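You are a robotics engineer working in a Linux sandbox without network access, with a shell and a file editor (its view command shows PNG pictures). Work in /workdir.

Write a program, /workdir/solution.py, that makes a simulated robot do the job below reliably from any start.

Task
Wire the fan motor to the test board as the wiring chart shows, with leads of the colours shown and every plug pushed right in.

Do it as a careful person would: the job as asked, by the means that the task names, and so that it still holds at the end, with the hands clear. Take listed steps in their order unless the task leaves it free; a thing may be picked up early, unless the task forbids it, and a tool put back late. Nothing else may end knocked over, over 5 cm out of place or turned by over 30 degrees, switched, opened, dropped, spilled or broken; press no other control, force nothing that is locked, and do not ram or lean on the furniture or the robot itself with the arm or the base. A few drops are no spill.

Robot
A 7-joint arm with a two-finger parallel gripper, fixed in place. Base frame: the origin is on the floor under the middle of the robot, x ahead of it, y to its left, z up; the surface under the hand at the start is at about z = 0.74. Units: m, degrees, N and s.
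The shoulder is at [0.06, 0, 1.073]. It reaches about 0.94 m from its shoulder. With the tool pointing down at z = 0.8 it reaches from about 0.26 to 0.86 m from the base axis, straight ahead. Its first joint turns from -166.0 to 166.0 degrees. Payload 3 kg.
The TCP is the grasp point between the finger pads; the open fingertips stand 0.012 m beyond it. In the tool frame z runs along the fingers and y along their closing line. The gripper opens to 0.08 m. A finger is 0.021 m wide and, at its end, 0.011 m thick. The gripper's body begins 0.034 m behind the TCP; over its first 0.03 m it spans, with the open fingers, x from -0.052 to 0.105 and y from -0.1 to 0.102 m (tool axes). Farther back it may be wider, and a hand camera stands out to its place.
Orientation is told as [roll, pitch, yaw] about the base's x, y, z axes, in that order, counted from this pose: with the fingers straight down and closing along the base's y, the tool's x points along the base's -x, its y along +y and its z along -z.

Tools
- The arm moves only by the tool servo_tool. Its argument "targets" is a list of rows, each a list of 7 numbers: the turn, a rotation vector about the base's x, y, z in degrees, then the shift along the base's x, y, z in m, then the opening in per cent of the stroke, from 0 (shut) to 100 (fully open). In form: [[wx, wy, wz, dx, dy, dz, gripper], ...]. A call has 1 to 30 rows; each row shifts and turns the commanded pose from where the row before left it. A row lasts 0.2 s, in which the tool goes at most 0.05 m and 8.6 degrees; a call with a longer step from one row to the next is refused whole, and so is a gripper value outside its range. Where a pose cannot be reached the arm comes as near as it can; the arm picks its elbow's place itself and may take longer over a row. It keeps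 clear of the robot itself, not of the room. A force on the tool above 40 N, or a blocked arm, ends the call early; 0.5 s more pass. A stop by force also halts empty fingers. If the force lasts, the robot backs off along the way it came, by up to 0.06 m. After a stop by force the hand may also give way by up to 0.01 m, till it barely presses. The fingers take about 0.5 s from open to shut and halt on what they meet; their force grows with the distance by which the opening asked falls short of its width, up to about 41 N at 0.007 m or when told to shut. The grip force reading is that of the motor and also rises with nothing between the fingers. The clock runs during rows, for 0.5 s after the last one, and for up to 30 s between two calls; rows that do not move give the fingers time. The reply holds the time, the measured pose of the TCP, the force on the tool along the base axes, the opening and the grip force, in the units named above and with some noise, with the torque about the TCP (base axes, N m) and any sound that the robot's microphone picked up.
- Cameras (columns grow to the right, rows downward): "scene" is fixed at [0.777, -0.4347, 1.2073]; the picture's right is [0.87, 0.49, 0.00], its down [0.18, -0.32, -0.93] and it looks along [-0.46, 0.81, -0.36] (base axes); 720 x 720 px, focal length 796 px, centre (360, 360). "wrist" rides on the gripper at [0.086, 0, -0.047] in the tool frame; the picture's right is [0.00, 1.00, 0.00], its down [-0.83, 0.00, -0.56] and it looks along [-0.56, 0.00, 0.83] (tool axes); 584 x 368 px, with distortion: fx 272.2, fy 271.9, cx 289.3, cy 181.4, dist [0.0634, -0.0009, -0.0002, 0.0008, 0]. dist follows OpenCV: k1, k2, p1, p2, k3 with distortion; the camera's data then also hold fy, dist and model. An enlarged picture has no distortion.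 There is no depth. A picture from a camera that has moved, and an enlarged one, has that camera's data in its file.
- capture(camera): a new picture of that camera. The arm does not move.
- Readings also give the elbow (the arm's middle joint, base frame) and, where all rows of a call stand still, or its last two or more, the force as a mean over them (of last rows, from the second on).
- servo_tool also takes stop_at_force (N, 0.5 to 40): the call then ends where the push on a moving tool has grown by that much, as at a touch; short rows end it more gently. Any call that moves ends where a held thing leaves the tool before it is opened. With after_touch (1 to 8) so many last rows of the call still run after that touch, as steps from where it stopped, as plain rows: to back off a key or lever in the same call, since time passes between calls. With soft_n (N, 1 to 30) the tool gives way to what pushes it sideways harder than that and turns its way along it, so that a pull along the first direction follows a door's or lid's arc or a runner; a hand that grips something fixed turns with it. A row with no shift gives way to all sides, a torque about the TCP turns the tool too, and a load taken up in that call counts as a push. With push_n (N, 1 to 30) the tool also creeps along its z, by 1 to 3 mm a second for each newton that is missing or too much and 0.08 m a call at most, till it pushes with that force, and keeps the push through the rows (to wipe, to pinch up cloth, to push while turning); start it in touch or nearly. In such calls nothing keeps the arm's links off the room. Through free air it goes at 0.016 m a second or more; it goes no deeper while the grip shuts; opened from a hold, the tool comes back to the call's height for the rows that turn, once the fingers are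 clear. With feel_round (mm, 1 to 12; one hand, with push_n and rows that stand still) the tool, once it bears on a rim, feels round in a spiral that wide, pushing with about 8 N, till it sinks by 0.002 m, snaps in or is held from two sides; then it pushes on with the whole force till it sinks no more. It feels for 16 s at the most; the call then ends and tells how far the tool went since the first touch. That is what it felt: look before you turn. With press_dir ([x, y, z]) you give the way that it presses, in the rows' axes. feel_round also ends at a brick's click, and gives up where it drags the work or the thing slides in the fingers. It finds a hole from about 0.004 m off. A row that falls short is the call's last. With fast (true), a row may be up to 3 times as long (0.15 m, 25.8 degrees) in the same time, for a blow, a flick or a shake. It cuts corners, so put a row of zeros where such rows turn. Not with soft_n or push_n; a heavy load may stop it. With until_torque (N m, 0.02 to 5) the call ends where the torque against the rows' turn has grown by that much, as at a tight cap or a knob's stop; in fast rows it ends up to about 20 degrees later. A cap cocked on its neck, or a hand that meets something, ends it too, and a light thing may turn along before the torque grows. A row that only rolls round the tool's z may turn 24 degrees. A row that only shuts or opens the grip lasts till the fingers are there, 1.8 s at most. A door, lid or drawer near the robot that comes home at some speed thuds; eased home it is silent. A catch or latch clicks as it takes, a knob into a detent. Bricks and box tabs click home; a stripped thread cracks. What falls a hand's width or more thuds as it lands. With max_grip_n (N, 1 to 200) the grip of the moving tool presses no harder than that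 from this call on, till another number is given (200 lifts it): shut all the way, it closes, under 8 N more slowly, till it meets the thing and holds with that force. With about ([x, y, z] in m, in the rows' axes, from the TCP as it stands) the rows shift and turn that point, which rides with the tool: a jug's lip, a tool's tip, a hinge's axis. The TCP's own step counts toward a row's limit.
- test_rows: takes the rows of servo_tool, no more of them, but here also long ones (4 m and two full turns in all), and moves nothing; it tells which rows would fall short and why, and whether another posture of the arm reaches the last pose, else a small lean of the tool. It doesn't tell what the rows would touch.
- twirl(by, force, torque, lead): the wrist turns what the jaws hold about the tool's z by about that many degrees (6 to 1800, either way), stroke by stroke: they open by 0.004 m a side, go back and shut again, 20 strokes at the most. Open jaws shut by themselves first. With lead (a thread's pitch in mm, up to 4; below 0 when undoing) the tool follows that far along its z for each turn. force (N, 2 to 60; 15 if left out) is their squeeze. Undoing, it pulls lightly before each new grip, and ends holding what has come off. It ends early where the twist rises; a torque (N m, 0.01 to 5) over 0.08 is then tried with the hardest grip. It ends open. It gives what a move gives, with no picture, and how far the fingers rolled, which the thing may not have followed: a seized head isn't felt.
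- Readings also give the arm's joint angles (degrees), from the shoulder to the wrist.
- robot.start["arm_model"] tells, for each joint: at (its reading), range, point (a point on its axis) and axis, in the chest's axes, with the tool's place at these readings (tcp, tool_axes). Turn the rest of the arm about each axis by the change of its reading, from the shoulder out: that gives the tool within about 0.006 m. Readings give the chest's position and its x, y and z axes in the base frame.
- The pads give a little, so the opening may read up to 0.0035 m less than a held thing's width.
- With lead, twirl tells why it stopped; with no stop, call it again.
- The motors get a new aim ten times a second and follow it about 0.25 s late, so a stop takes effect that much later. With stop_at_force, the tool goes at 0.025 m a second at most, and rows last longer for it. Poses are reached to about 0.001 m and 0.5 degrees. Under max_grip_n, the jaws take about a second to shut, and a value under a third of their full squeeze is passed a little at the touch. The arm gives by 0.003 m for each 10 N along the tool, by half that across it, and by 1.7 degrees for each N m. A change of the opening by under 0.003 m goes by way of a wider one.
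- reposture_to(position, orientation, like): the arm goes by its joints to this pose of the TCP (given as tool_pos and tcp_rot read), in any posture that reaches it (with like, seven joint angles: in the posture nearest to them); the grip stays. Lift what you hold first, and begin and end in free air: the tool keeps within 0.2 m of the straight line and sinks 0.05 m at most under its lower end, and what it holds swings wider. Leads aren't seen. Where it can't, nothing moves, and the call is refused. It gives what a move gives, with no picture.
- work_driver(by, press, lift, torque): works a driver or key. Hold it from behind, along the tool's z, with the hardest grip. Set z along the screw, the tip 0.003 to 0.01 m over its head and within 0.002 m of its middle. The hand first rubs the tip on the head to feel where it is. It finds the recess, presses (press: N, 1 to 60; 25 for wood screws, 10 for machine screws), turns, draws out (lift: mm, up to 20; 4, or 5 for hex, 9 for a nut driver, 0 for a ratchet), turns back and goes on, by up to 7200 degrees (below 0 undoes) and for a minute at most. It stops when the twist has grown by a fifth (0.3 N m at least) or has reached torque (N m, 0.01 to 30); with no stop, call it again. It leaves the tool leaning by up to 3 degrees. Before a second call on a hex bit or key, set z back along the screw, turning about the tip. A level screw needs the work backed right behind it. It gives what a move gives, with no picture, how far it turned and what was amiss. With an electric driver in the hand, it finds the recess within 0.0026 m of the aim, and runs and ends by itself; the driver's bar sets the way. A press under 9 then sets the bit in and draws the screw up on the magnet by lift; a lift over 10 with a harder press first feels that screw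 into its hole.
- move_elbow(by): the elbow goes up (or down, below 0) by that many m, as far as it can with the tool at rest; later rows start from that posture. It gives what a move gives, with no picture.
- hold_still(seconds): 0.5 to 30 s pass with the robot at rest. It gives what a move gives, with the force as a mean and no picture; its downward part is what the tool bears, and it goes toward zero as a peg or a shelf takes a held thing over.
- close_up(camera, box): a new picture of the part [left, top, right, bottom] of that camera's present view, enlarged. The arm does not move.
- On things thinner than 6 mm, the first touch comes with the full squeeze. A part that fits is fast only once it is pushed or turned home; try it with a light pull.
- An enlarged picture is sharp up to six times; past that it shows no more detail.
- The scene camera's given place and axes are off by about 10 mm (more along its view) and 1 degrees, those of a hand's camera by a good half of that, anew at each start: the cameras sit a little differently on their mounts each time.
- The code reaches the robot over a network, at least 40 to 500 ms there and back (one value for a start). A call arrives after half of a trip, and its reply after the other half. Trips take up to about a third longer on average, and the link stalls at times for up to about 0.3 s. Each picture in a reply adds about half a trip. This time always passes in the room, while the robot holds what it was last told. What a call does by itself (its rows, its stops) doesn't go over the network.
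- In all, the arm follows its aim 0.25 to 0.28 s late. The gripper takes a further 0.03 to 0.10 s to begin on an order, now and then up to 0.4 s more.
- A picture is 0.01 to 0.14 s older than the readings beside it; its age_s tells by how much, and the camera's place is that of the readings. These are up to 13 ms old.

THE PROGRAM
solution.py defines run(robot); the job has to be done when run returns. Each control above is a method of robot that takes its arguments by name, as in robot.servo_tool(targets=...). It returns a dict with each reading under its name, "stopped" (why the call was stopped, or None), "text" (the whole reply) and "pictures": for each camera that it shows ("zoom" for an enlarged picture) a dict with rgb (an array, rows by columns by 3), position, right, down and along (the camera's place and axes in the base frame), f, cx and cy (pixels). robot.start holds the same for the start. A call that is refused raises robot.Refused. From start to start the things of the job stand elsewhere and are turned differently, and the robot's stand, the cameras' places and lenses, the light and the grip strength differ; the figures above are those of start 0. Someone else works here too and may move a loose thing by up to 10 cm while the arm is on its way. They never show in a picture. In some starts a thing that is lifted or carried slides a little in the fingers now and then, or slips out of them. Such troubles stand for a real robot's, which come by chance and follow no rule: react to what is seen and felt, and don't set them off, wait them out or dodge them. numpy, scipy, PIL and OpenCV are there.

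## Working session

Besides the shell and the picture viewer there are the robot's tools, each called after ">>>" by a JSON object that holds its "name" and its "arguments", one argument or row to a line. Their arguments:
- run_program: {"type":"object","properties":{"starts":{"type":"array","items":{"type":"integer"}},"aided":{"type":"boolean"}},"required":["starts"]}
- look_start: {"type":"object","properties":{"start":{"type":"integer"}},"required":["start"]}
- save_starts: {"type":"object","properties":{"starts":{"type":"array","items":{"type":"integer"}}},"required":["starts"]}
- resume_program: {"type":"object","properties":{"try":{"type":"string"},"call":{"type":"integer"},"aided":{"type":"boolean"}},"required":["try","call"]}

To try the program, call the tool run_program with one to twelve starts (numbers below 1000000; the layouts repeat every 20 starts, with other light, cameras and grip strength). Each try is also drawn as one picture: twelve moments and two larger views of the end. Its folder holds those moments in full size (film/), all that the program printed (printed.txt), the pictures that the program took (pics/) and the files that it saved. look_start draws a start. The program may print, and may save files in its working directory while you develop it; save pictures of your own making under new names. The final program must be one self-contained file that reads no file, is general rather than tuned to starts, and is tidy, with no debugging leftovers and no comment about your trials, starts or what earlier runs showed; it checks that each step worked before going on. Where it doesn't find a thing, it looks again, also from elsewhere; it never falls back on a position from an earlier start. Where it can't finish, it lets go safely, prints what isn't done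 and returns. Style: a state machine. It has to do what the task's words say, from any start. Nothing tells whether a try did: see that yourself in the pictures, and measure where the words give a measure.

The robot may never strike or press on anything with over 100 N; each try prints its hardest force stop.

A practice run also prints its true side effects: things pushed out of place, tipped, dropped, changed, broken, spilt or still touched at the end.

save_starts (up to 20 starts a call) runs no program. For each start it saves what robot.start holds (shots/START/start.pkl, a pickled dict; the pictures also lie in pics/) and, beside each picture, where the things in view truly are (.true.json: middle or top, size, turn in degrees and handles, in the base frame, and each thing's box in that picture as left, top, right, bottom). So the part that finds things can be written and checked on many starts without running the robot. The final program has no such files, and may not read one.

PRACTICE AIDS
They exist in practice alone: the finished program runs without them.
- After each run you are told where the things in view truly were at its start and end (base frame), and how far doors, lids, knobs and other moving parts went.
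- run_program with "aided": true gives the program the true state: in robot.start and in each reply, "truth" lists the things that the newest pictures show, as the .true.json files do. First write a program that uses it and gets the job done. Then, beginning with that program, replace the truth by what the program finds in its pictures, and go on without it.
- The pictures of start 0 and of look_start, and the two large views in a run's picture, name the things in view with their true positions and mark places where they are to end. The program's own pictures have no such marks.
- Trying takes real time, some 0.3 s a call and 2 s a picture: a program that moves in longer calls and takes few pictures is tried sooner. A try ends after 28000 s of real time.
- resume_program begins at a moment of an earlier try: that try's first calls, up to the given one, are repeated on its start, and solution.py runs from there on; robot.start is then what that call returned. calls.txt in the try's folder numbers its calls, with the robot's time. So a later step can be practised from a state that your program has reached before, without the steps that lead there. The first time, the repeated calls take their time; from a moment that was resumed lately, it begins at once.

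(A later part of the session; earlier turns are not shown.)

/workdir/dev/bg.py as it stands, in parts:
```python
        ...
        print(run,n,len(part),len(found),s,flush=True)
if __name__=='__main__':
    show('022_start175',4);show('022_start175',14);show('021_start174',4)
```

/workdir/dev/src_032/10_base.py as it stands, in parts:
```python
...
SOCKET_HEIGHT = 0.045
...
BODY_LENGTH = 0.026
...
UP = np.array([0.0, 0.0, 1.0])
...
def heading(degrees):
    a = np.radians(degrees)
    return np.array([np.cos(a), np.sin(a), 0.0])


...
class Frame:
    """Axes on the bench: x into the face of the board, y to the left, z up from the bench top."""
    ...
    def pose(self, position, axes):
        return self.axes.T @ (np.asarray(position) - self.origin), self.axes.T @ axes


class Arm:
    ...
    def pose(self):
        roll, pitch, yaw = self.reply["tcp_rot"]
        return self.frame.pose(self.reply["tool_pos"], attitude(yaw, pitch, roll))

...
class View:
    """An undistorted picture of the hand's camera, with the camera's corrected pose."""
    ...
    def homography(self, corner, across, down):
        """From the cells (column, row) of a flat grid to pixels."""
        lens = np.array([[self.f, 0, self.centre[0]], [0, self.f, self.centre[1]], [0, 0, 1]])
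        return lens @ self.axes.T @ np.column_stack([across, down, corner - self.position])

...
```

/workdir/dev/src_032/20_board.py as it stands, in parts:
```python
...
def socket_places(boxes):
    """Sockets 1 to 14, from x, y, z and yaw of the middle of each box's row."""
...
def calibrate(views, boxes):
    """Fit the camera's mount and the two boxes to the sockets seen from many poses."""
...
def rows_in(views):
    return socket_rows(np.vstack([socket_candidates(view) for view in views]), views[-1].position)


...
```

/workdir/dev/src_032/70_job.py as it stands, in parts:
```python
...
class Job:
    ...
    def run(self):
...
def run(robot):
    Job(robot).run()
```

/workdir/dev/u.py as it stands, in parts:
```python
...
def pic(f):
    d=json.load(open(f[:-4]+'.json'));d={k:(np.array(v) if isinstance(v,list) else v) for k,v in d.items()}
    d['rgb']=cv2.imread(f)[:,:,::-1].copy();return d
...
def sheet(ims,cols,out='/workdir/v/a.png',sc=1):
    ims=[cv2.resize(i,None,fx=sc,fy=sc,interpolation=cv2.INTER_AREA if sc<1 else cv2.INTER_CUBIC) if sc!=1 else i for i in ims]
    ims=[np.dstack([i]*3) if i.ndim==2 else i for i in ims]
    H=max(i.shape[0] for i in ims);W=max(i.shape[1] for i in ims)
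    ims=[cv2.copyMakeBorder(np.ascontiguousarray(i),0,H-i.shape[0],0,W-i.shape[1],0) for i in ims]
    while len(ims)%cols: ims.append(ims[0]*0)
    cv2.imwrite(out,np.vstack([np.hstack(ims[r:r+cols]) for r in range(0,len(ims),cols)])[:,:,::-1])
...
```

```bash
cd /workdir; cat > dev/endstrip.py <<'E'
from u import *
def strip(run):
    fs=sorted(glob.glob(run+'/pics/*_zoom.png'),key=lambda f:int(os.path.basename(f).split('_')[0]))
    early=[View(pic(f),Frame(),np.zeros(6)) for f in fs[:16]]
    # boxes from the first wide views
    for k in range(2,12,2):
        rows=rows_in(early[2:2+k])
        b=[r for r in rows if r[2]==10];m=[r for r in rows if r[2]==4]
        if b and m:break
    boxes=np.array([[*b[0][0],b[0][1]],[*m[0][0],m[0][1]]])
    mount,boxes=calibrate(early[2:2+k+7],boxes)
    places=socket_places(boxes)+Frame().origin
    fr=Frame(places[0]-SOCKET_HEIGHT*UP,boxes[0,3])
    socks=np.array([fr.pose(p,np.eye(3))[0] for p in places])
    vs=[View(pic(f),fr,mount) for f in fs[-7:]]
    cell=0.0005;W,H=1200,170
    corner=np.array([0.015,0.04,SOCKET_HEIGHT])
    ys=corner[1]-np.arange(W)*cell
    flats=[cv2.warpPerspective(v.rgb,v.homography(corner,heading(-90)*cell,-heading(0)*cell),(W,H),flags=cv2.INTER_CUBIC|cv2.WARP_INVERSE_MAP) for v in vs]
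    d=np.array([np.hypot(v.position[1]-ys,0.9*v.position[0]) for v in vs])
    pick=d.argmin(0)
    im=np.stack([flats[pick[c]][:,c] for c in range(W)],1).copy()
    im=(255*(im/255.)**0.7).astype(np.uint8)
    for n,s in enumerate(socks,1):
        c=int((corner[1]-s[1])/cell)
        cv2.putText(im,str(n),(c-8,12),0,.45,(0,0,255),1)
        r=int((corner[0]-s[0]+BODY_LENGTH)/cell)
        cv2.line(im,(c-24,r),(c-15,r),(0,255,255),1);cv2.line(im,(c+15,r),(c+24,r),(0,255,255),1)
    cv2.putText(im,run[-4:],(2,160),0,.6,(255,255,255),2)
    return im
if __name__=='__main__':
    out=sys.argv[1];sheet([strip(r) for r in sys.argv[2:]],1,out)
E
cd dev; python3 endstrip.py /workdir/v/a.png /workdir/runs/033_start200[1-6] & python3 endstrip.py /workdir/v/b.png /workdir/runs/033_start200[7-9] /workdir/runs/033_start201*; wait
```

```text
(no output)
```

View /workdir/v/a.png

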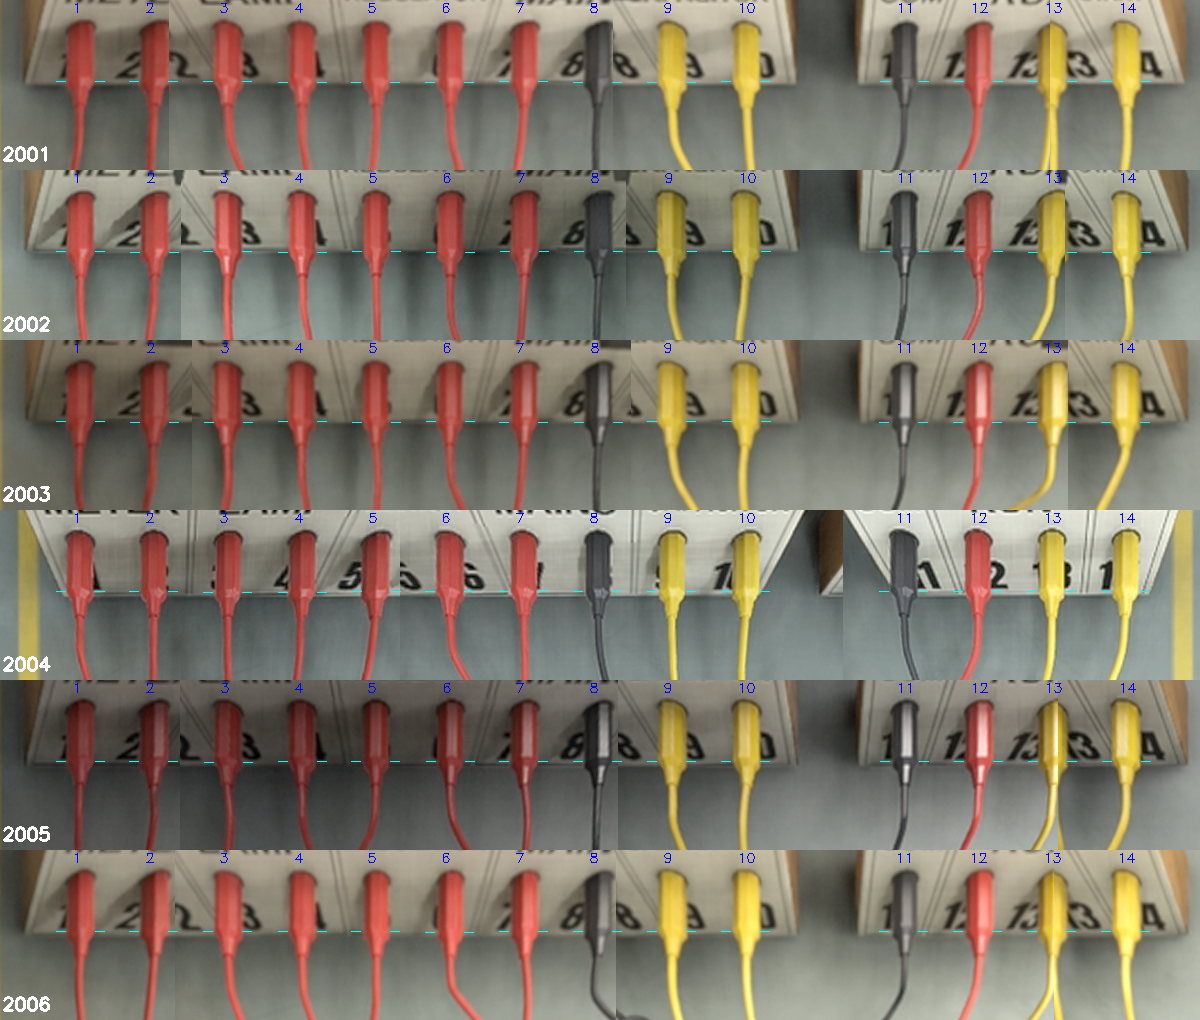

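View /workdir/v/b.png

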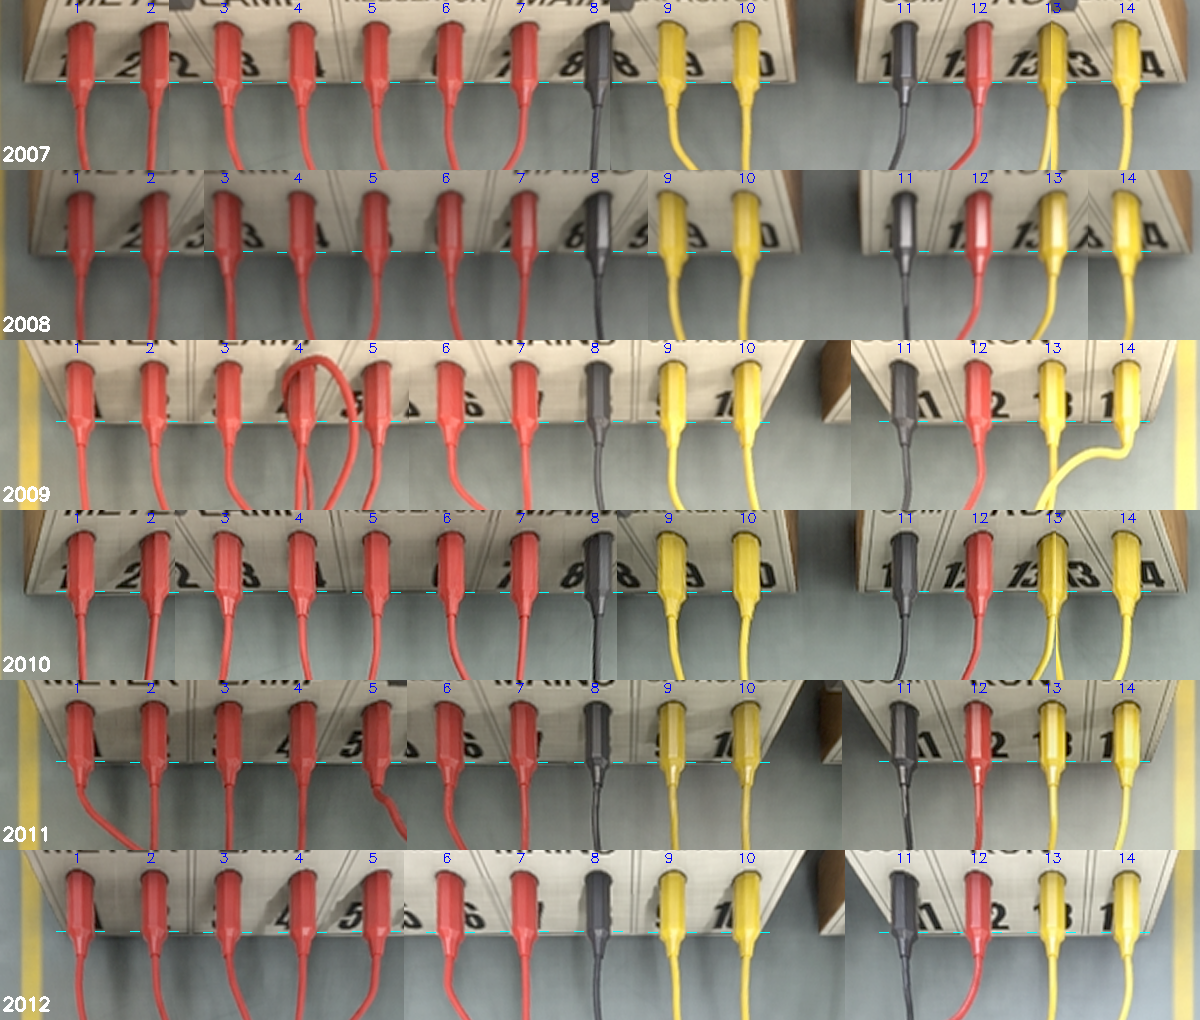

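>>> {"name": "run_program", "arguments": {
  "starts": [2013,2014,2015,2016,2017,2018,2019,2020,3006,3009,3011,3015]
}}

```text
start 2013: the program ran to its end; ended at 1598 s after 884 calls; force stops 0; side effects: none; picture: runs/034_start2013/film.png
truly, at the start (base frame, m): red test lead middle [0.184, 0.447, 0.742]; red plug middle [0.275, 0.542, 0.746], turned -52.0 degrees; red plug middle [0.3, 0.511, 0.746], turned -52.0 degrees; yellow test lead middle [0.303, 0.292, 0.744]; yellow plug middle [0.304, 0.42, 0.746], turned -17.0 degrees; yellow plug middle [0.346, 0.422, 0.746], turned -9.0 degrees; red test lead middle [0.324, 0.288, 0.743]; red plug middle [0.402, 0.387, 0.746], turned -51.0 degrees; red plug middle [0.434, 0.37, 0.746], turned -44.0 degrees; black test lead middle [0.361, 0.214, 0.742]; black plug middle [0.432, 0.326, 0.746], turned -41.0 degrees; black plug middle [0.463, 0.3, 0.746], turned -41.0 degrees; red test lead middle [0.324, 0.15, 0.743]; red plug middle [0.392, 0.264, 0.746], turned -38.0 degrees; red plug middle [0.423, 0.239, 0.746], turned -39.0 degrees; yellow test lead middle [0.446, 0.175, 0.742]
truly, at the end (base frame, m): red test lead middle [0.274, 0.421, 0.756]; red plug middle [0.341, 0.529, 0.785], turned -45.0 degrees; red plug middle [0.367, 0.503, 0.785], turned -45.0 degrees; yellow test lead middle [0.53, 0.183, 0.767]; yellow plug middle [0.685, 0.186, 0.785], turned 135.0 degrees; yellow plug middle [0.524, 0.346, 0.785], turned 135.0 degrees; red test lead middle [0.358, 0.337, 0.764]; red plug middle [0.393, 0.477, 0.785], turned -45.0 degrees; red plug middle [0.472, 0.398, 0.785], turned -45.0 degrees; black test lead middle [0.471, 0.232, 0.763]; black plug middle [0.606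, 0.264, 0.785], turned 135.0 degrees; black plug middle [0.498, 0.372, 0.785], turned -45.0 degrees; red test lead middle [0.464, 0.256, 0.771]; red plug middle [0.633, 0.238, 0.785], turned -45.0 degrees; red plug middle [0.446, 0.425, 0.785], turned 135.0 degrees; yellow test lead middle [0.517, 0.189, 0.758]
Setback: the fingers did not get down round the lead.

start 2014: the program ran to its end; ended at 1405 s after 836 calls; force stops 0; side effects: none; picture: runs/034_start2014/film.png
truly, at the start (base frame, m): red test lead middle [0.195, 0.53, 0.742]; red plug middle [0.233, 0.657, 0.746], turned -25.0 degrees; red plug middle [0.269, 0.64, 0.746], turned -25.0 degrees; yellow test lead middle [0.26, 0.424, 0.744]; yellow plug middle [0.281, 0.556, 0.746], turned -21.0 degrees; yellow plug middle [0.333, 0.538, 0.746], turned -24.0 degrees; red test lead middle [0.306, 0.454, 0.743]; red plug middle [0.402, 0.545, 0.746], turned -58.0 degrees; red plug middle [0.425, 0.511, 0.746], turned -54.0 degrees; black test lead middle [0.361, 0.312, 0.742]; black plug middle [0.405, 0.429, 0.746], turned -36.0 degrees; black plug middle [0.447, 0.423, 0.746], turned -30.0 degrees; red test lead middle [0.379, 0.281, 0.743]; red plug middle [0.465, 0.381, 0.746], turned -43.0 degrees; red plug middle [0.489, 0.354, 0.746], turned -49.0 degrees; yellow test lead middle [0.434, 0.201, 0.742]
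truly, at the end (base frame, m): red test lead middle [0.273, 0.562, 0.769]; red plug middle [0.367, 0.644, 0.785], turned -45.0 degrees; red plug middle [0.341, 0.671, 0.785], turned 134.0 degrees; yellow test lead middle [0.519, 0.328, 0.772]; yellow plug middle [0.685, 0.327, 0.785], turned 135.0 degrees; yellow plug middle [0.524, 0.487, 0.785], turned 135.0 degrees; red test lead middle [0.336, 0.508, 0.763]; red plug middle [0.472, 0.54, 0.785], turned -45.0 degrees; red plug middle [0.393, 0.618, 0.785], turned -46.0 degrees; black test lead middle [0.464, 0.381, 0.761]; black plug middle [0.606, 0.405, 0.785], turned -45.0 degrees; black plug middle [0.498, 0.514, 0.785], turned 134.0 degrees; red test lead middle [0.295, 0.545, 0.766]; red plug middle [0.315, 0.697, 0.785], turned -46.0 degrees; red plug middle [0.42, 0.592, 0.785], turned -45.0 degrees; yellow test lead middle [0.516, 0.351, 0.764]

start 2015: the program ran to its end; ended at 1514 s after 844 calls; force stops 0; side effects: none; picture: runs/034_start2015/film.png
truly, at the start (base frame, m): red test lead middle [0.347, 0.133, 0.742]; red plug middle [0.47, 0.182, 0.746], turned -77.0 degrees; red plug middle [0.479, 0.143, 0.746], turned -77.0 degrees; yellow test lead middle [0.324, 0.058, 0.742]; yellow plug middle [0.455, 0.076, 0.746], turned -91.0 degrees; yellow plug middle [0.455, 0.036, 0.746], turned -91.0 degrees; red test lead middle [0.395, 0.006, 0.742]; red plug middle [0.527, 0.017, 0.746], turned -94.0 degrees; red plug middle [0.524, -0.023, 0.746], turned -94.0 degrees; black test lead middle [0.335, -0.083, 0.742]; black plug middle [0.468, -0.075, 0.746], turned -95.0 degrees; black plug middle [0.464, -0.115, 0.746], turned -95.0 degrees; red test lead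 middle [0.313, -0.15, 0.742]; red plug middle [0.445, -0.163, 0.746], turned -104.0 degrees; red plug middle [0.435, -0.202, 0.746], turned -104.0 degrees; yellow test lead middle [0.396, -0.251, 0.742]
truly, at the end (base frame, m): red test lead middle [0.447, 0.094, 0.76]; red plug middle [0.565, 0.17, 0.785], turned -90.0 degrees; red plug middle [0.565, 0.022, 0.785], turned -90.0 degrees; yellow test lead middle [0.451, -0.23, 0.774]; yellow plug middle [0.565, -0.353, 0.785], turned 90.0 degrees; yellow plug middle [0.565, -0.126, 0.785], turned -90.0 degrees; red test lead middle [0.458, -0.156, 0.773]; red plug middle [0.565, -0.015, 0.785], turned -90.0 degrees; red plug middle [0.565, -0.279, 0.785], turned -90.0 degrees; black test lead middle [0.447, -0.159, 0.763]; black plug middle [0.565, -0.242, 0.785], turned -89.0 degrees; black plug middle [0.565, -0.089, 0.785], turned 90.0 degrees; red test lead middle [0.441, 0.112, 0.756]; red plug middle [0.565, 0.133, 0.785], turned -90.0 degrees; red plug middle [0.565, 0.096, 0.785], turned -90.0 degrees; yellow test lead middle [0.461, -0.217, 0.762]

start 2016: the program ran to its end; ended at 1443 s after 785 calls; force stops 0; side effects: none; picture: runs/034_start2016/film.png
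truly, at the start (base frame, m): red test lead middle [0.204, 0.576, 0.742]; red plug middle [0.266, 0.694, 0.746], turned -37.0 degrees; red plug middle [0.298, 0.67, 0.746], turned -37.0 degrees; yellow test lead middle [0.27, 0.487, 0.742]; yellow plug middle [0.319, 0.61, 0.746], turned -27.0 degrees; yellow plug middle [0.354, 0.59, 0.746], turned -30.0 degrees; red test lead middle [0.362, 0.474, 0.742]; red plug middle [0.438, 0.583, 0.746], turned -41.0 degrees; red plug middle [0.467, 0.554, 0.746], turned -51.0 degrees; black test lead middle [0.417, 0.433, 0.742]; black plug middle [0.496, 0.54, 0.746], turned -45.0 degrees; black plug middle [0.524, 0.512, 0.746], turned -45.0 degrees; red test lead middle [0.447, 0.328, 0.742]; red plug middle [0.518, 0.439, 0.746], turned -40.0 degrees; red plug middle [0.549, 0.413, 0.746], turned -40.0 degrees; yellow test lead middle [0.432, 0.234, 0.741]
truly, at the end (base frame, m): red test lead middle [0.319, 0.591, 0.765]; red plug middle [0.455, 0.627, 0.785], turned 135.0 degrees; red plug middle [0.35, 0.732, 0.785], turned -45.0 degrees; yellow test lead middle [0.568, 0.361, 0.76]; yellow plug middle [0.72, 0.362, 0.785], turned 136.0 degrees; yellow plug middle [0.56, 0.523, 0.785], turned -45.0 degrees; red test lead middle [0.38, 0.53, 0.754]; red plug middle [0.429, 0.653, 0.785], turned -45.0 degrees; red plug middle [0.507, 0.575, 0.785], turned -45.0 degrees; black test lead middle [0.501, 0.411, 0.762]; black plug middle [0.642, 0.441, 0.785], turned -45.0 degrees; black plug middle [0.533, 0.549, 0.785], turned 135.0 degrees; red test lead middle [0.501, 0.432, 0.772]; red plug middle [0.668, 0.414, 0.785], turned 136.0 degrees; red plug middle [0.481, 0.601, 0.785], turned -45.0 degrees; yellow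 test lead middle [0.556, 0.358, 0.761]

start 2017: the program ran to its end; ended at 1352 s after 797 calls; force stops 0; side effects: none; picture: runs/034_start2017/film.png
truly, at the start (base frame, m): red test lead middle [0.339, 0.141, 0.743]; red plug middle [0.47, 0.163, 0.746], turned -89.0 degrees; red plug middle [0.47, 0.123, 0.746], turned -89.0 degrees; yellow test lead middle [0.417, 0.112, 0.752]; yellow plug middle [0.541, 0.135, 0.746], turned -79.0 degrees; yellow plug middle [0.548, 0.096, 0.746], turned -79.0 degrees; red test lead middle [0.418, 0.046, 0.742]; red plug middle [0.55, 0.058, 0.746], turned -93.0 degrees; red plug middle [0.547, 0.018, 0.746], turned -93.0 degrees; black test lead middle [0.429, -0.016, 0.742]; black plug middle [0.562, -0.014, 0.746], turned -98.0 degrees; black plug middle [0.556, -0.054, 0.746], turned -98.0 degrees; red test lead middle [0.441, -0.107, 0.742]; red plug middle [0.573, -0.102, 0.746], turned -97.0 degrees; red plug middle [0.569, -0.142, 0.746], turned -97.0 degrees; yellow test lead middle [0.387, -0.189, 0.742]
truly, at the end (base frame, m): red test lead middle [0.494, 0.169, 0.756]; red plug middle [0.615, 0.146, 0.785], turned -90.0 degrees; red plug middle [0.615, 0.183, 0.785], turned -72.0 degrees; yellow test lead middle [0.505, -0.173, 0.766]; yellow plug middle [0.615, -0.303, 0.785], turned -90.0 degrees; yellow plug middle [0.615, -0.076, 0.785], turned 90.0 degrees; red test lead middle [0.508, -0.103, 0.759]; red plug middle [0.615, 0.035, 0.785], turned -90.0 degrees; red plug middle [0.615, -0.229, 0.785], turned -90.0 degrees; black test lead middle [0.494, -0.122, 0.755]; black plug middle [0.615, -0.039, 0.785], turned -90.0 degrees; black plug middle [0.615,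 -0.192, 0.785], turned -90.0 degrees; red test lead middle [0.496, 0.15, 0.763]; red plug middle [0.615, 0.072, 0.785], turned -90.0 degrees; red plug middle [0.615, 0.22, 0.785], turned 90.0 degrees; yellow test lead middle [0.512, -0.161, 0.759]

start 2018: the program ran to its end; ended at 1596 s after 843 calls; force stops 0; side effects: none; picture: runs/034_start2018/film.png
truly, at the start (base frame, m): red test lead middle [0.194, 0.45, 0.742]; red plug middle [0.287, 0.545, 0.746], turned -53.0 degrees; red plug middle [0.311, 0.513, 0.746], turned -53.0 degrees; yellow test lead middle [0.278, 0.421, 0.742]; yellow plug middle [0.379, 0.507, 0.746], turned -58.0 degrees; yellow plug middle [0.4, 0.473, 0.746], turned -58.0 degrees; red test lead middle [0.316, 0.321, 0.744]; red plug middle [0.4, 0.424, 0.746], turned -51.0 degrees; red plug middle [0.427, 0.393, 0.746], turned -46.0 degrees; black test lead middle [0.372, 0.326, 0.743]; black plug middle [0.494, 0.385, 0.746], turned -73.0 degrees; black plug middle [0.501, 0.345, 0.746], turned -70.0 degrees; red test lead middle [0.466, 0.181, 0.742]; red plug middle [0.527, 0.299, 0.746], turned -36.0 degrees; red plug middle [0.56, 0.275, 0.746], turned -36.0 degrees; yellow test lead middle [0.52, 0.118, 0.743]
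truly, at the end (base frame, m): red test lead middle [0.29, 0.488, 0.754]; red plug middle [0.403, 0.538, 0.785], turned -46.0 degrees; red plug middle [0.377, 0.564, 0.785], turned -45.0 degrees; yellow test lead middle [0.548, 0.221, 0.758]; yellow plug middle [0.586, 0.355, 0.785], turned -45.0 degrees; yellow plug middle [0.694, 0.247, 0.785], turned -45.0 degrees; red test lead middle [0.378, 0.392, 0.77]; red plug middle [0.429, 0.512, 0.785], turned 135.0 degrees; red plug middle [0.507, 0.434, 0.785], turned 135.0 degrees; black test lead middle [0.504, 0.265, 0.756]; black plug middle [0.533, 0.407, 0.785], turned -45.0 degrees; black plug middle [0.642, 0.299, 0.785], turned -45.0 degrees; red test lead middle [0.495, 0.291, 0.765]; red plug middle [0.481, 0.46, 0.785], turned -45.0 degrees; red plug middle [0.668, 0.273, 0.785], turned -45.0 degrees; yellow test lead middle [0.574, 0.221, 0.759]
Setback: the plug slipped from the fingers.

start 2019: the program ran to its end; ended at 1943 s after 934 calls; force stops 0; side effects: none; picture: runs/034_start2019/film.png
truly, at the start (base frame, m): red test lead middle [0.113, 0.48, 0.742]; red plug middle [0.204, 0.577, 0.746], turned -51.0 degrees; red plug middle [0.228, 0.546, 0.746], turned -52.0 degrees; yellow test lead middle [0.153, 0.41, 0.742]; yellow plug middle [0.243, 0.508, 0.746], turned -51.0 degrees; yellow plug middle [0.268, 0.477, 0.746], turned -51.0 degrees; red test lead middle [0.243, 0.372, 0.742]; red plug middle [0.33, 0.472, 0.746], turned -50.0 degrees; red plug middle [0.356, 0.441, 0.746], turned -50.0 degrees; black test lead middle [0.257, 0.285, 0.742]; black plug middle [0.348, 0.382, 0.746], turned -52.0 degrees; black plug middle [0.373, 0.35, 0.746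], turned -52.0 degrees; red test lead middle [0.329, 0.21, 0.742]; red plug middle [0.407, 0.322, 0.746], turned -42.0 degrees; red plug middle [0.43, 0.291, 0.746], turned -47.0 degrees; yellow test lead middle [0.337, 0.168, 0.743]
truly, at the end (base frame, m): red test lead middle [0.209, 0.489, 0.756]; red plug middle [0.27, 0.6, 0.785], turned -45.0 degrees; red plug middle [0.297, 0.574, 0.785], turned -45.0 degrees; yellow test lead middle [0.448, 0.26, 0.763]; yellow plug middle [0.454, 0.417, 0.785], turned -39.0 degrees; yellow plug middle [0.614, 0.256, 0.785], turned -45.0 degrees; red test lead middle [0.274, 0.422, 0.754]; red plug middle [0.323, 0.548, 0.785], turned -45.0 degrees; red plug middle [0.401, 0.469, 0.785], turned -45.0 degrees; black test lead middle [0.395, 0.306, 0.758]; black plug middle [0.536, 0.335, 0.785], turned -45.0 degrees; black plug middle [0.427, 0.443, 0.785], turned 134.0 degrees; red test lead middle [0.208, 0.493, 0.765]; red plug middle [0.349, 0.521, 0.785], turned -45.0 degrees; red plug middle [0.244, 0.626, 0.785], turned 134.0 degrees; yellow test lead middle [0.447, 0.25, 0.758]
Setback: the fingers did not close on what they should.

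start 2020: the program ran to its end; ended at 1573 s after 902 calls; force stops 0; side effects: none; picture: runs/034_start2020/film.png
truly, at the start (base frame, m): red test lead middle [0.235, 0.388, 0.743]; red plug middle [0.251, 0.514, 0.746], turned -23.0 degrees; red plug middle [0.294, 0.512, 0.746], turned -20.0 degrees; yellow test lead middle [0.254, 0.372, 0.743]; yellow plug middle [0.333, 0.48, 0.746], turned -45.0 degrees; yellow plug middle [0.359, 0.451, 0.746], turned -44.0 degrees; red test lead middle [0.329, 0.288, 0.742]; red plug middle [0.381, 0.41, 0.746], turned -32.0 degrees; red plug middle [0.415, 0.389, 0.746], turned -32.0 degrees; black test lead middle [0.336, 0.199, 0.742]; black plug middle [0.399, 0.316, 0.746], turned -37.0 degrees; black plug middle [0.431, 0.292, 0.746], turned -37.0 degrees; red test lead middle [0.447, 0.137, 0.744]; red plug middle [0.489, 0.261, 0.746], turned -32.0 degrees; red plug middle [0.527, 0.246, 0.746], turned -32.0 degrees; yellow test lead middle [0.431, 0.093, 0.743]
truly, at the end (base frame, m): red test lead middle [0.3, 0.409, 0.759]; red plug middle [0.341, 0.529, 0.785], turned -45.0 degrees; red plug middle [0.367, 0.503, 0.785], turned -46.0 degrees; yellow test lead middle [0.523, 0.188, 0.76]; yellow plug middle [0.685, 0.186, 0.785], turned 135.0 degrees; yellow plug middle [0.524, 0.346, 0.785], turned -45.0 degrees; red test lead middle [0.343, 0.353, 0.757]; red plug middle [0.393, 0.477, 0.785], turned -45.0 degrees; red plug middle [0.472, 0.398, 0.785], turned -45.0 degrees; black test lead middle [0.467, 0.231, 0.758]; black plug middle [0.498, 0.372, 0.785], turned -45.0 degrees; black plug middle [0.606, 0.264, 0.785], turned -45.0 degrees; red test lead middle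 [0.3, 0.408, 0.759]; red plug middle [0.42, 0.451, 0.785], turned 135.0 degrees; red plug middle [0.315, 0.555, 0.785], turned 136.0 degrees; yellow test lead middle [0.517, 0.182, 0.758]

start 3006: the program ran to its end; ended at 1792 s after 987 calls; force stops 0; side effects: none; picture: runs/034_start3006/film.png
truly, at the start (base frame, m): red test lead middle [0.238, 0.35, 0.742]; red plug middle [0.299, 0.468, 0.746], turned -36.0 degrees; red plug middle [0.331, 0.444, 0.746], turned -36.0 degrees; yellow test lead middle [0.312, 0.336, 0.742]; yellow plug middle [0.391, 0.442, 0.746], turned -45.0 degrees; yellow plug middle [0.419, 0.414, 0.746], turned -45.0 degrees; red test lead middle [0.407, 0.262, 0.742]; red plug middle [0.445, 0.389, 0.746], turned -25.0 degrees; red plug middle [0.482, 0.372, 0.746], turned -29.0 degrees; black test lead middle [0.453, 0.199, 0.744]; black plug middle [0.513, 0.31, 0.746], turned 160.0 degrees; black plug middle [0.545, 0.295, 0.746], turned 137.0 degrees; red test lead middle [0.449, 0.164, 0.742]; red plug middle [0.543, 0.257, 0.746], turned -54.0 degrees; red plug middle [0.566, 0.225, 0.746], turned -54.0 degrees; yellow test lead middle [0.522, 0.061, 0.742]
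truly, at the end (base frame, m): red test lead middle [0.341, 0.422, 0.758]; red plug middle [0.412, 0.529, 0.785], turned -45.0 degrees; red plug middle [0.438, 0.503, 0.785], turned -45.0 degrees; yellow test lead middle [0.579, 0.209, 0.764]; yellow plug middle [0.595, 0.346, 0.785], turned -13.0 degrees; yellow plug middle [0.755, 0.186, 0.785], turned -45.0 degrees; red test lead middle [0.556, 0.246, 0.766]; red plug middle [0.517, 0.424, 0.785], turned -45.0 degrees; red plug middle [0.703, 0.238, 0.785], turned -45.0 degrees; black test lead middle [0.566, 0.274, 0.763]; black plug middle [0.677, 0.264, 0.785], turned 135.0 degrees; black plug middle [0.569, 0.372, 0.785], turned 136.0 degrees; red test lead middle [0.423, 0.348, 0.762]; red plug middle [0.543, 0.398, 0.785], turned 135.0 degrees; red plug middle [0.464, 0.477, 0.785], turned -45.0 degrees; yellow test lead middle [0.591, 0.179, 0.755]
Setback: the lead caught on something.

start 3009: the program ran to its end; ended at 1409 s after 782 calls; force stops 0; side effects: none; picture: runs/034_start3009/film.png
truly, at the start (base frame, m): red test lead middle [0.259, 0.241, 0.742]; red plug middle [0.329, 0.353, 0.746], turned -41.0 degrees; red plug middle [0.36, 0.327, 0.746], turned -41.0 degrees; yellow test lead middle [0.276, 0.35, 0.742]; yellow plug middle [0.322, 0.474, 0.746], turned -28.0 degrees; yellow plug middle [0.357, 0.455, 0.746], turned -29.0 degrees; red test lead middle [0.365, 0.258, 0.742]; red plug middle [0.411, 0.383, 0.746], turned -29.0 degrees; red plug middle [0.446, 0.364, 0.746], turned -29.0 degrees; black test lead middle [0.418, 0.153, 0.743]; black plug middle [0.464, 0.282, 0.746], turned -26.0 degrees; black plug middle [0.491, 0.257, 0.746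], turned -26.0 degrees; red test lead middle [0.456, 0.14, 0.743]; red plug middle [0.539, 0.236, 0.746], turned -47.0 degrees; red plug middle [0.57, 0.215, 0.746], turned -51.0 degrees; yellow test lead middle [0.404, 0.069, 0.743]
truly, at the end (base frame, m): red test lead middle [0.384, 0.421, 0.775]; red plug middle [0.377, 0.494, 0.785], turned -44.0 degrees; red plug middle [0.403, 0.468, 0.785], turned -45.0 degrees; yellow test lead middle [0.563, 0.164, 0.765]; yellow plug middle [0.694, 0.176, 0.785], turned 136.0 degrees; yellow plug middle [0.586, 0.284, 0.785], turned -44.0 degrees; red test lead middle [0.377, 0.32, 0.771]; red plug middle [0.507, 0.363, 0.785], turned -45.0 degrees; red plug middle [0.429, 0.441, 0.785], turned 135.0 degrees; black test lead middle [0.501, 0.202, 0.758]; black plug middle [0.642, 0.228, 0.785], turned -44.0 degrees; black plug middle [0.534, 0.337, 0.785], turned 135.0 degrees; red test lead middle [0.504, 0.216, 0.765]; red plug middle [0.481, 0.389, 0.785], turned -45.0 degrees; red plug middle [0.668, 0.202, 0.785], turned -45.0 degrees; yellow test lead middle [0.555, 0.156, 0.761]

start 3011: the program ran to its end; ended at 1589 s after 818 calls; force stops 0; side effects: none; picture: runs/034_start3011/film.png
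truly, at the start (base frame, m): red test lead middle [0.121, 0.426, 0.742]; red plug middle [0.217, 0.517, 0.746], turned -55.0 degrees; red plug middle [0.24, 0.484, 0.746], turned -55.0 degrees; yellow test lead middle [0.222, 0.36, 0.742]; yellow plug middle [0.292, 0.473, 0.746], turned -41.0 degrees; yellow plug middle [0.323, 0.447, 0.746], turned -41.0 degrees; red test lead middle [0.268, 0.296, 0.742]; red plug middle [0.334, 0.411, 0.746], turned -39.0 degrees; red plug middle [0.365, 0.386, 0.746], turned -39.0 degrees; black test lead middle [0.34, 0.248, 0.742]; black plug middle [0.405, 0.364, 0.746], turned -37.0 degrees; black plug middle [0.437, 0.34, 0.746], turned -37.0 degrees; red test lead middle [0.334, 0.163, 0.742]; red plug middle [0.413, 0.27, 0.746], turned -45.0 degrees; red plug middle [0.44, 0.242, 0.746], turned -45.0 degrees; yellow test lead middle [0.4, 0.122, 0.742]
truly, at the end (base frame, m): red test lead middle [0.247, 0.452, 0.756]; red plug middle [0.306, 0.564, 0.785], turned -45.0 degrees; red plug middle [0.332, 0.538, 0.785], turned -45.0 degrees; yellow test lead middle [0.486, 0.222, 0.767]; yellow plug middle [0.489, 0.381, 0.785], turned -45.0 degrees; yellow plug middle [0.649, 0.221, 0.785], turned -45.0 degrees; red test lead middle [0.3, 0.396, 0.757]; red plug middle [0.358, 0.512, 0.785], turned -45.0 degrees; red plug middle [0.437, 0.434, 0.785], turned -45.0 degrees; black test lead middle [0.444, 0.257, 0.757]; black plug middle [0.463, 0.407, 0.785], turned -44.0 degrees; black plug middle [0.571, 0.299, 0.785], turned -45.0 degrees; red test lead middle [0.248, 0.449, 0.759]; red plug middle [0.28, 0.591, 0.785], turned -45.0 degrees; red plug middle [0.384, 0.486, 0.785], turned -45.0 degrees; yellow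 test lead middle [0.477, 0.236, 0.758]

start 3015: the program ran to its end; ended at 1666 s after 835 calls; force stops 0; side effects: none; picture: runs/034_start3015/film.png
truly, at the start (base frame, m): red test lead middle [0.347, 0.133, 0.742]; red plug middle [0.47, 0.182, 0.746], turned -77.0 degrees; red plug middle [0.479, 0.143, 0.746], turned -77.0 degrees; yellow test lead middle [0.324, 0.058, 0.742]; yellow plug middle [0.455, 0.076, 0.746], turned -91.0 degrees; yellow plug middle [0.455, 0.036, 0.746], turned -91.0 degrees; red test lead middle [0.395, 0.006, 0.742]; red plug middle [0.527, 0.017, 0.746], turned -94.0 degrees; red plug middle [0.524, -0.023, 0.746], turned -94.0 degrees; black test lead middle [0.335, -0.083, 0.742]; black plug middle [0.468, -0.075, 0.746], turned -95.0 degrees; black plug middle [0.464, -0.115, 0.746], turned -95.0 degrees; red test lead middle [0.313, -0.15, 0.742]; red plug middle [0.445, -0.163, 0.746], turned -104.0 degrees; red plug middle [0.435, -0.202, 0.746], turned -104.0 degrees; yellow test lead middle [0.396, -0.251, 0.742]
truly, at the end (base frame, m): red test lead middle [0.446, 0.102, 0.757]; red plug middle [0.565, 0.17, 0.785], turned -65.0 degrees; red plug middle [0.565, 0.022, 0.785], turned -90.0 degrees; yellow test lead middle [0.454, -0.228, 0.774]; yellow plug middle [0.565, -0.353, 0.785], turned 90.0 degrees; yellow plug middle [0.565, -0.126, 0.785], turned -90.0 degrees; red test lead middle [0.458, -0.157, 0.772]; red plug middle [0.565, -0.015, 0.785], turned -90.0 degrees; red plug middle [0.565, -0.279, 0.785], turned -90.0 degrees; black test lead middle [0.447, -0.159, 0.762]; black plug middle [0.565, -0.242, 0.785], turned -90.0 degrees; black plug middle [0.565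, -0.089, 0.785], turned 90.0 degrees; red test lead middle [0.441, 0.115, 0.756]; red plug middle [0.565, 0.133, 0.785], turned -90.0 degrees; red plug middle [0.565, 0.096, 0.785], turned -90.0 degrees; yellow test lead middle [0.462, -0.217, 0.763]
```

```bash
cd /workdir/dev; python3 endstrip.py /workdir/v/a.png /workdir/runs/034_start201[3-8] & python3 endstrip.py /workdir/v/b.png /workdir/runs/034_start2019 /workdir/runs/034_start2020 /workdir/runs/034_start30*; wait; cd ..; md5sum solution.py runs/03[34]*/solution.py | awk '{print $1}' | sort | uniq -c; grep -H . runs/03[34]*/printed.txt
```

```text
     25 ea51b0882b62749ccd879597bc04f139
runs/033_start2006/printed.txt:Setback: the plug slipped from the fingers.
runs/033_start2006/printed.txt:Setback: the fingers did not get down round the lead.
runs/033_start2009/printed.txt:Setback: the plug did not go home in socket 14.
runs/033_start2011/printed.txt:Setback: the lead caught on something.
runs/033_start2012/printed.txt:Setback: the fingers did not get down round the lead.
runs/034_start2013/printed.txt:Setback: the fingers did not get down round the lead.
runs/034_start2018/printed.txt:Setback: the plug slipped from the fingers.
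runs/034_start2019/printed.txt:Setback: the fingers did not close on what they should.
runs/034_start3006/printed.txt:Setback: the lead caught on something.
```

View /workdir/v/a.png

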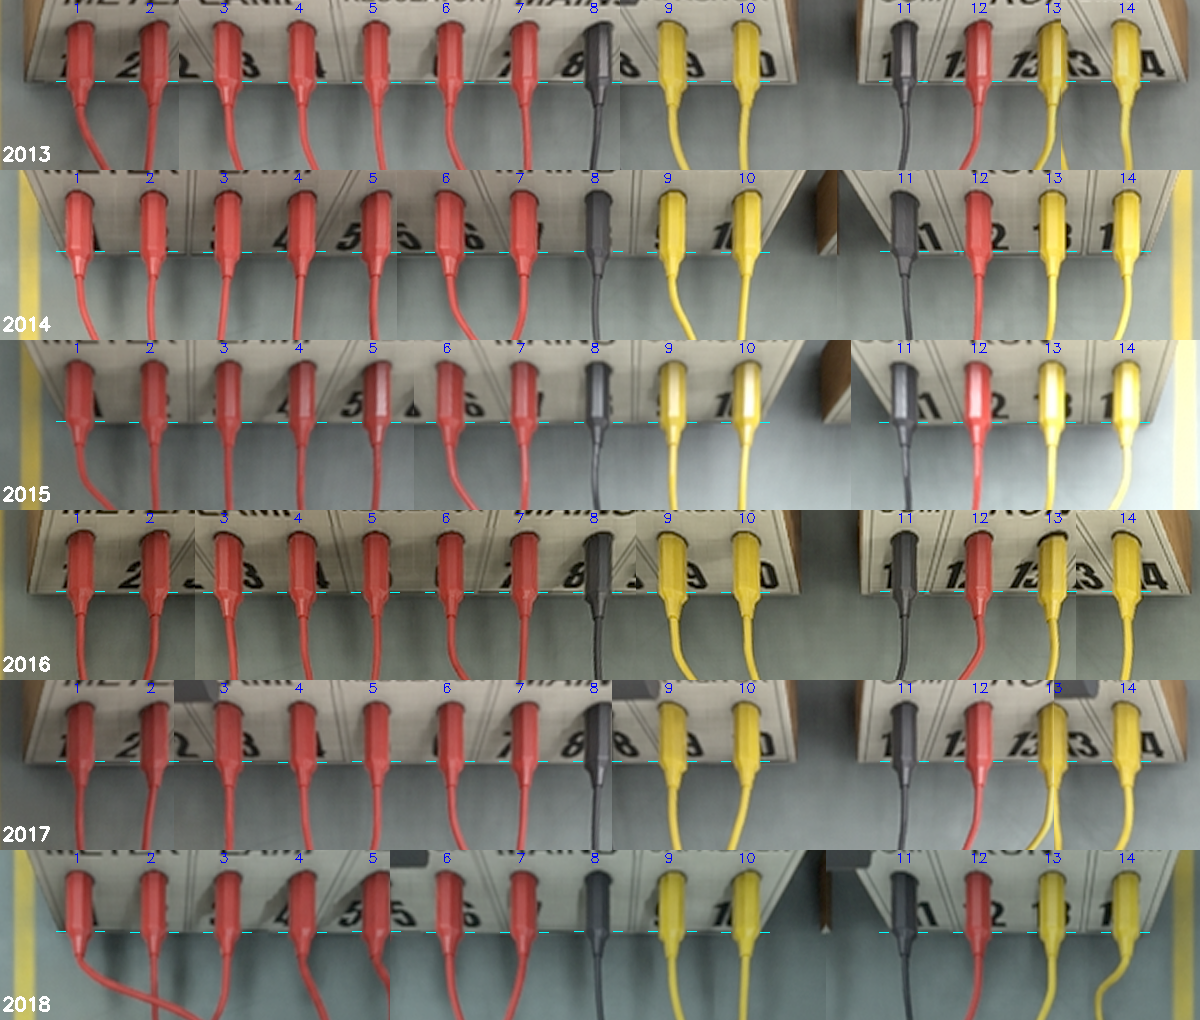

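View /workdir/v/b.png

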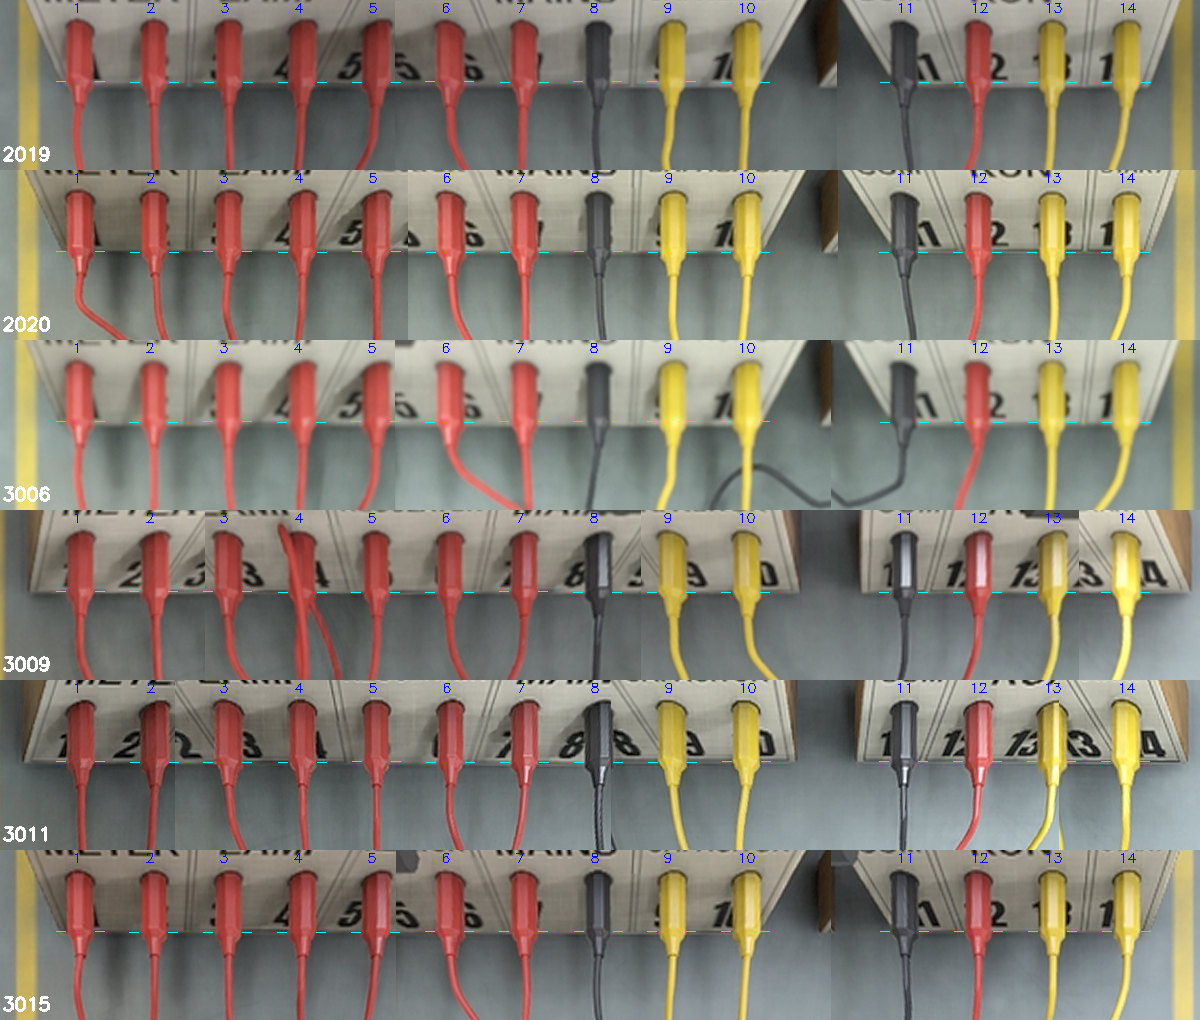

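```bash
cd /workdir/dev; cat > endfit.py <<'E'
from u import *
def load(run):
    fs=sorted(glob.glob(run+'/pics/*_zoom.png'),key=lambda f:int(os.path.basename(f).split('_')[0]))
    early=[View(pic(f),Frame(),np.zeros(6)) for f in fs[:16]]
    for k in range(2,12,2):
        rows=rows_in(early[2:2+k])
        b=[r for r in rows if r[2]==10];m=[r for r in rows if r[2]==4]
        if b and m:break
    boxes=np.array([[*b[0][0],b[0][1]],[*m[0][0],m[0][1]]])
    mount,boxes=calibrate(early[2:2+k+7],boxes)
    places=socket_places(boxes)+Frame().origin
    fr=Frame(places[0]-SOCKET_HEIGHT*UP,boxes[0,3])
    socks=np.array([fr.pose(p,np.eye(3))[0] for p in places])
    return fs,fr,mount,socks
if __name__=='__main__':
    fs,fr,mount,socks=load('/workdir/runs/034_start2016')
    ims=[]
    for group in (fs[-14:-7],fs[-7:]):
        vs=[View(pic(f),fr,mount) for f in group]
        vs=sorted(vs,key=lambda v:abs(v.position[1]-socks[12][1]))[:3]
        for v in vs:
            cell=0.00025;corner=np.array([0.012,socks[10][1]+0.015,SOCKET_HEIGHT])
            im=cv2.warpPerspective(v.rgb,v.homography(corner,heading(-90)*cell,-heading(0)*cell),(570,260),flags=cv2.INTER_CUBIC|cv2.WARP_INVERSE_MAP)
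            im=(255*(im/255.)**0.7).astype(np.uint8)
            for d in (0,0.026,0.038):
                r=int((corner[0]-socks[12][0]+d)/cell);im[r,::6]=(0,255,255)
            ims.append(im)
    sheet([ims[i] for i in (0,3,1,4,2,5)],2)
    print([os.path.basename(f) for f in fs[-15:]])
E
python3 endfit.py; tail -150 /workdir/runs/034_start2016/calls.txt | awk '{printf "%s ", $2}'
```

```text
['648_zoom.png', '672_zoom.png', '674_zoom.png', '677_zoom.png', '679_zoom.png', '681_zoom.png', '683_zoom.png', '685_zoom.png', '831_zoom.png', '833_zoom.png', '835_zoom.png', '837_zoom.png', '839_zoom.png', '841_zoom.png', '843_zoom.png']
1223.4 1224.5 1225.8 1227.1 1228.8 1230.5 1232.4 1233.5 1234.6 1236.5 1237.8 1238.9 1240.2 1241.5 1243.2 1244.9 1247.0 1248.1 1249.2 1251.3 1252.6 1253.8 1255.2 1256.5 1258.2 1259.9 1261.8 1262.9 1264.0 1266.3 1267.8 1269.2 1270.7 1272.2 1274.1 1275.8 1277.7 1278.8 1279.9 1282.0 1283.3 1284.6 1286.0 1287.3 1289.0 1290.7 1292.8 1293.9 1295.0 1297.3 1298.6 1299.7 1301.0 1302.3 1304.0 1305.7 1307.6 1308.7 1309.8 1312.0 1313.3 1314.4 1315.9 1317.2 1318.9 1320.6 1322.7 1323.8 1324.9 1327.0 1328.3 1329.4 1330.7 1332.0 1333.7 1335.4 1337.3 1338.4 1339.5 1341.5 1342.9 1344.3 1345.6 1346.9 1348.6 1350.3 1352.4 1353.5 1354.6 1357.0 1358.3 1359.4 1360.7 1362.0 1363.7 1365.4 1367.3 1368.4 1369.5 1371.7 1373.0 1374.2 1375.6 1376.9 1378.6 1380.3 1382.4 1383.5 1384.6 1386.4 1387.8 1388.9 1390.2 1391.5 1393.2 1394.9 1397.0 1398.1 1399.2 1401.0 1402.3 1403.7 1405.0 1406.3 1408.0 1409.7 1411.7 1412.7 1413.8 1416.3 1417.8 1419.0 1420.3 1421.2 1423.1 1423.3 1425.5 1425.7 1427.9 1428.1 1430.3 1430.4 1432.6 1432.8 1435.0 1435.2 1437.4 1437.6 1440.8 1443.3 
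```

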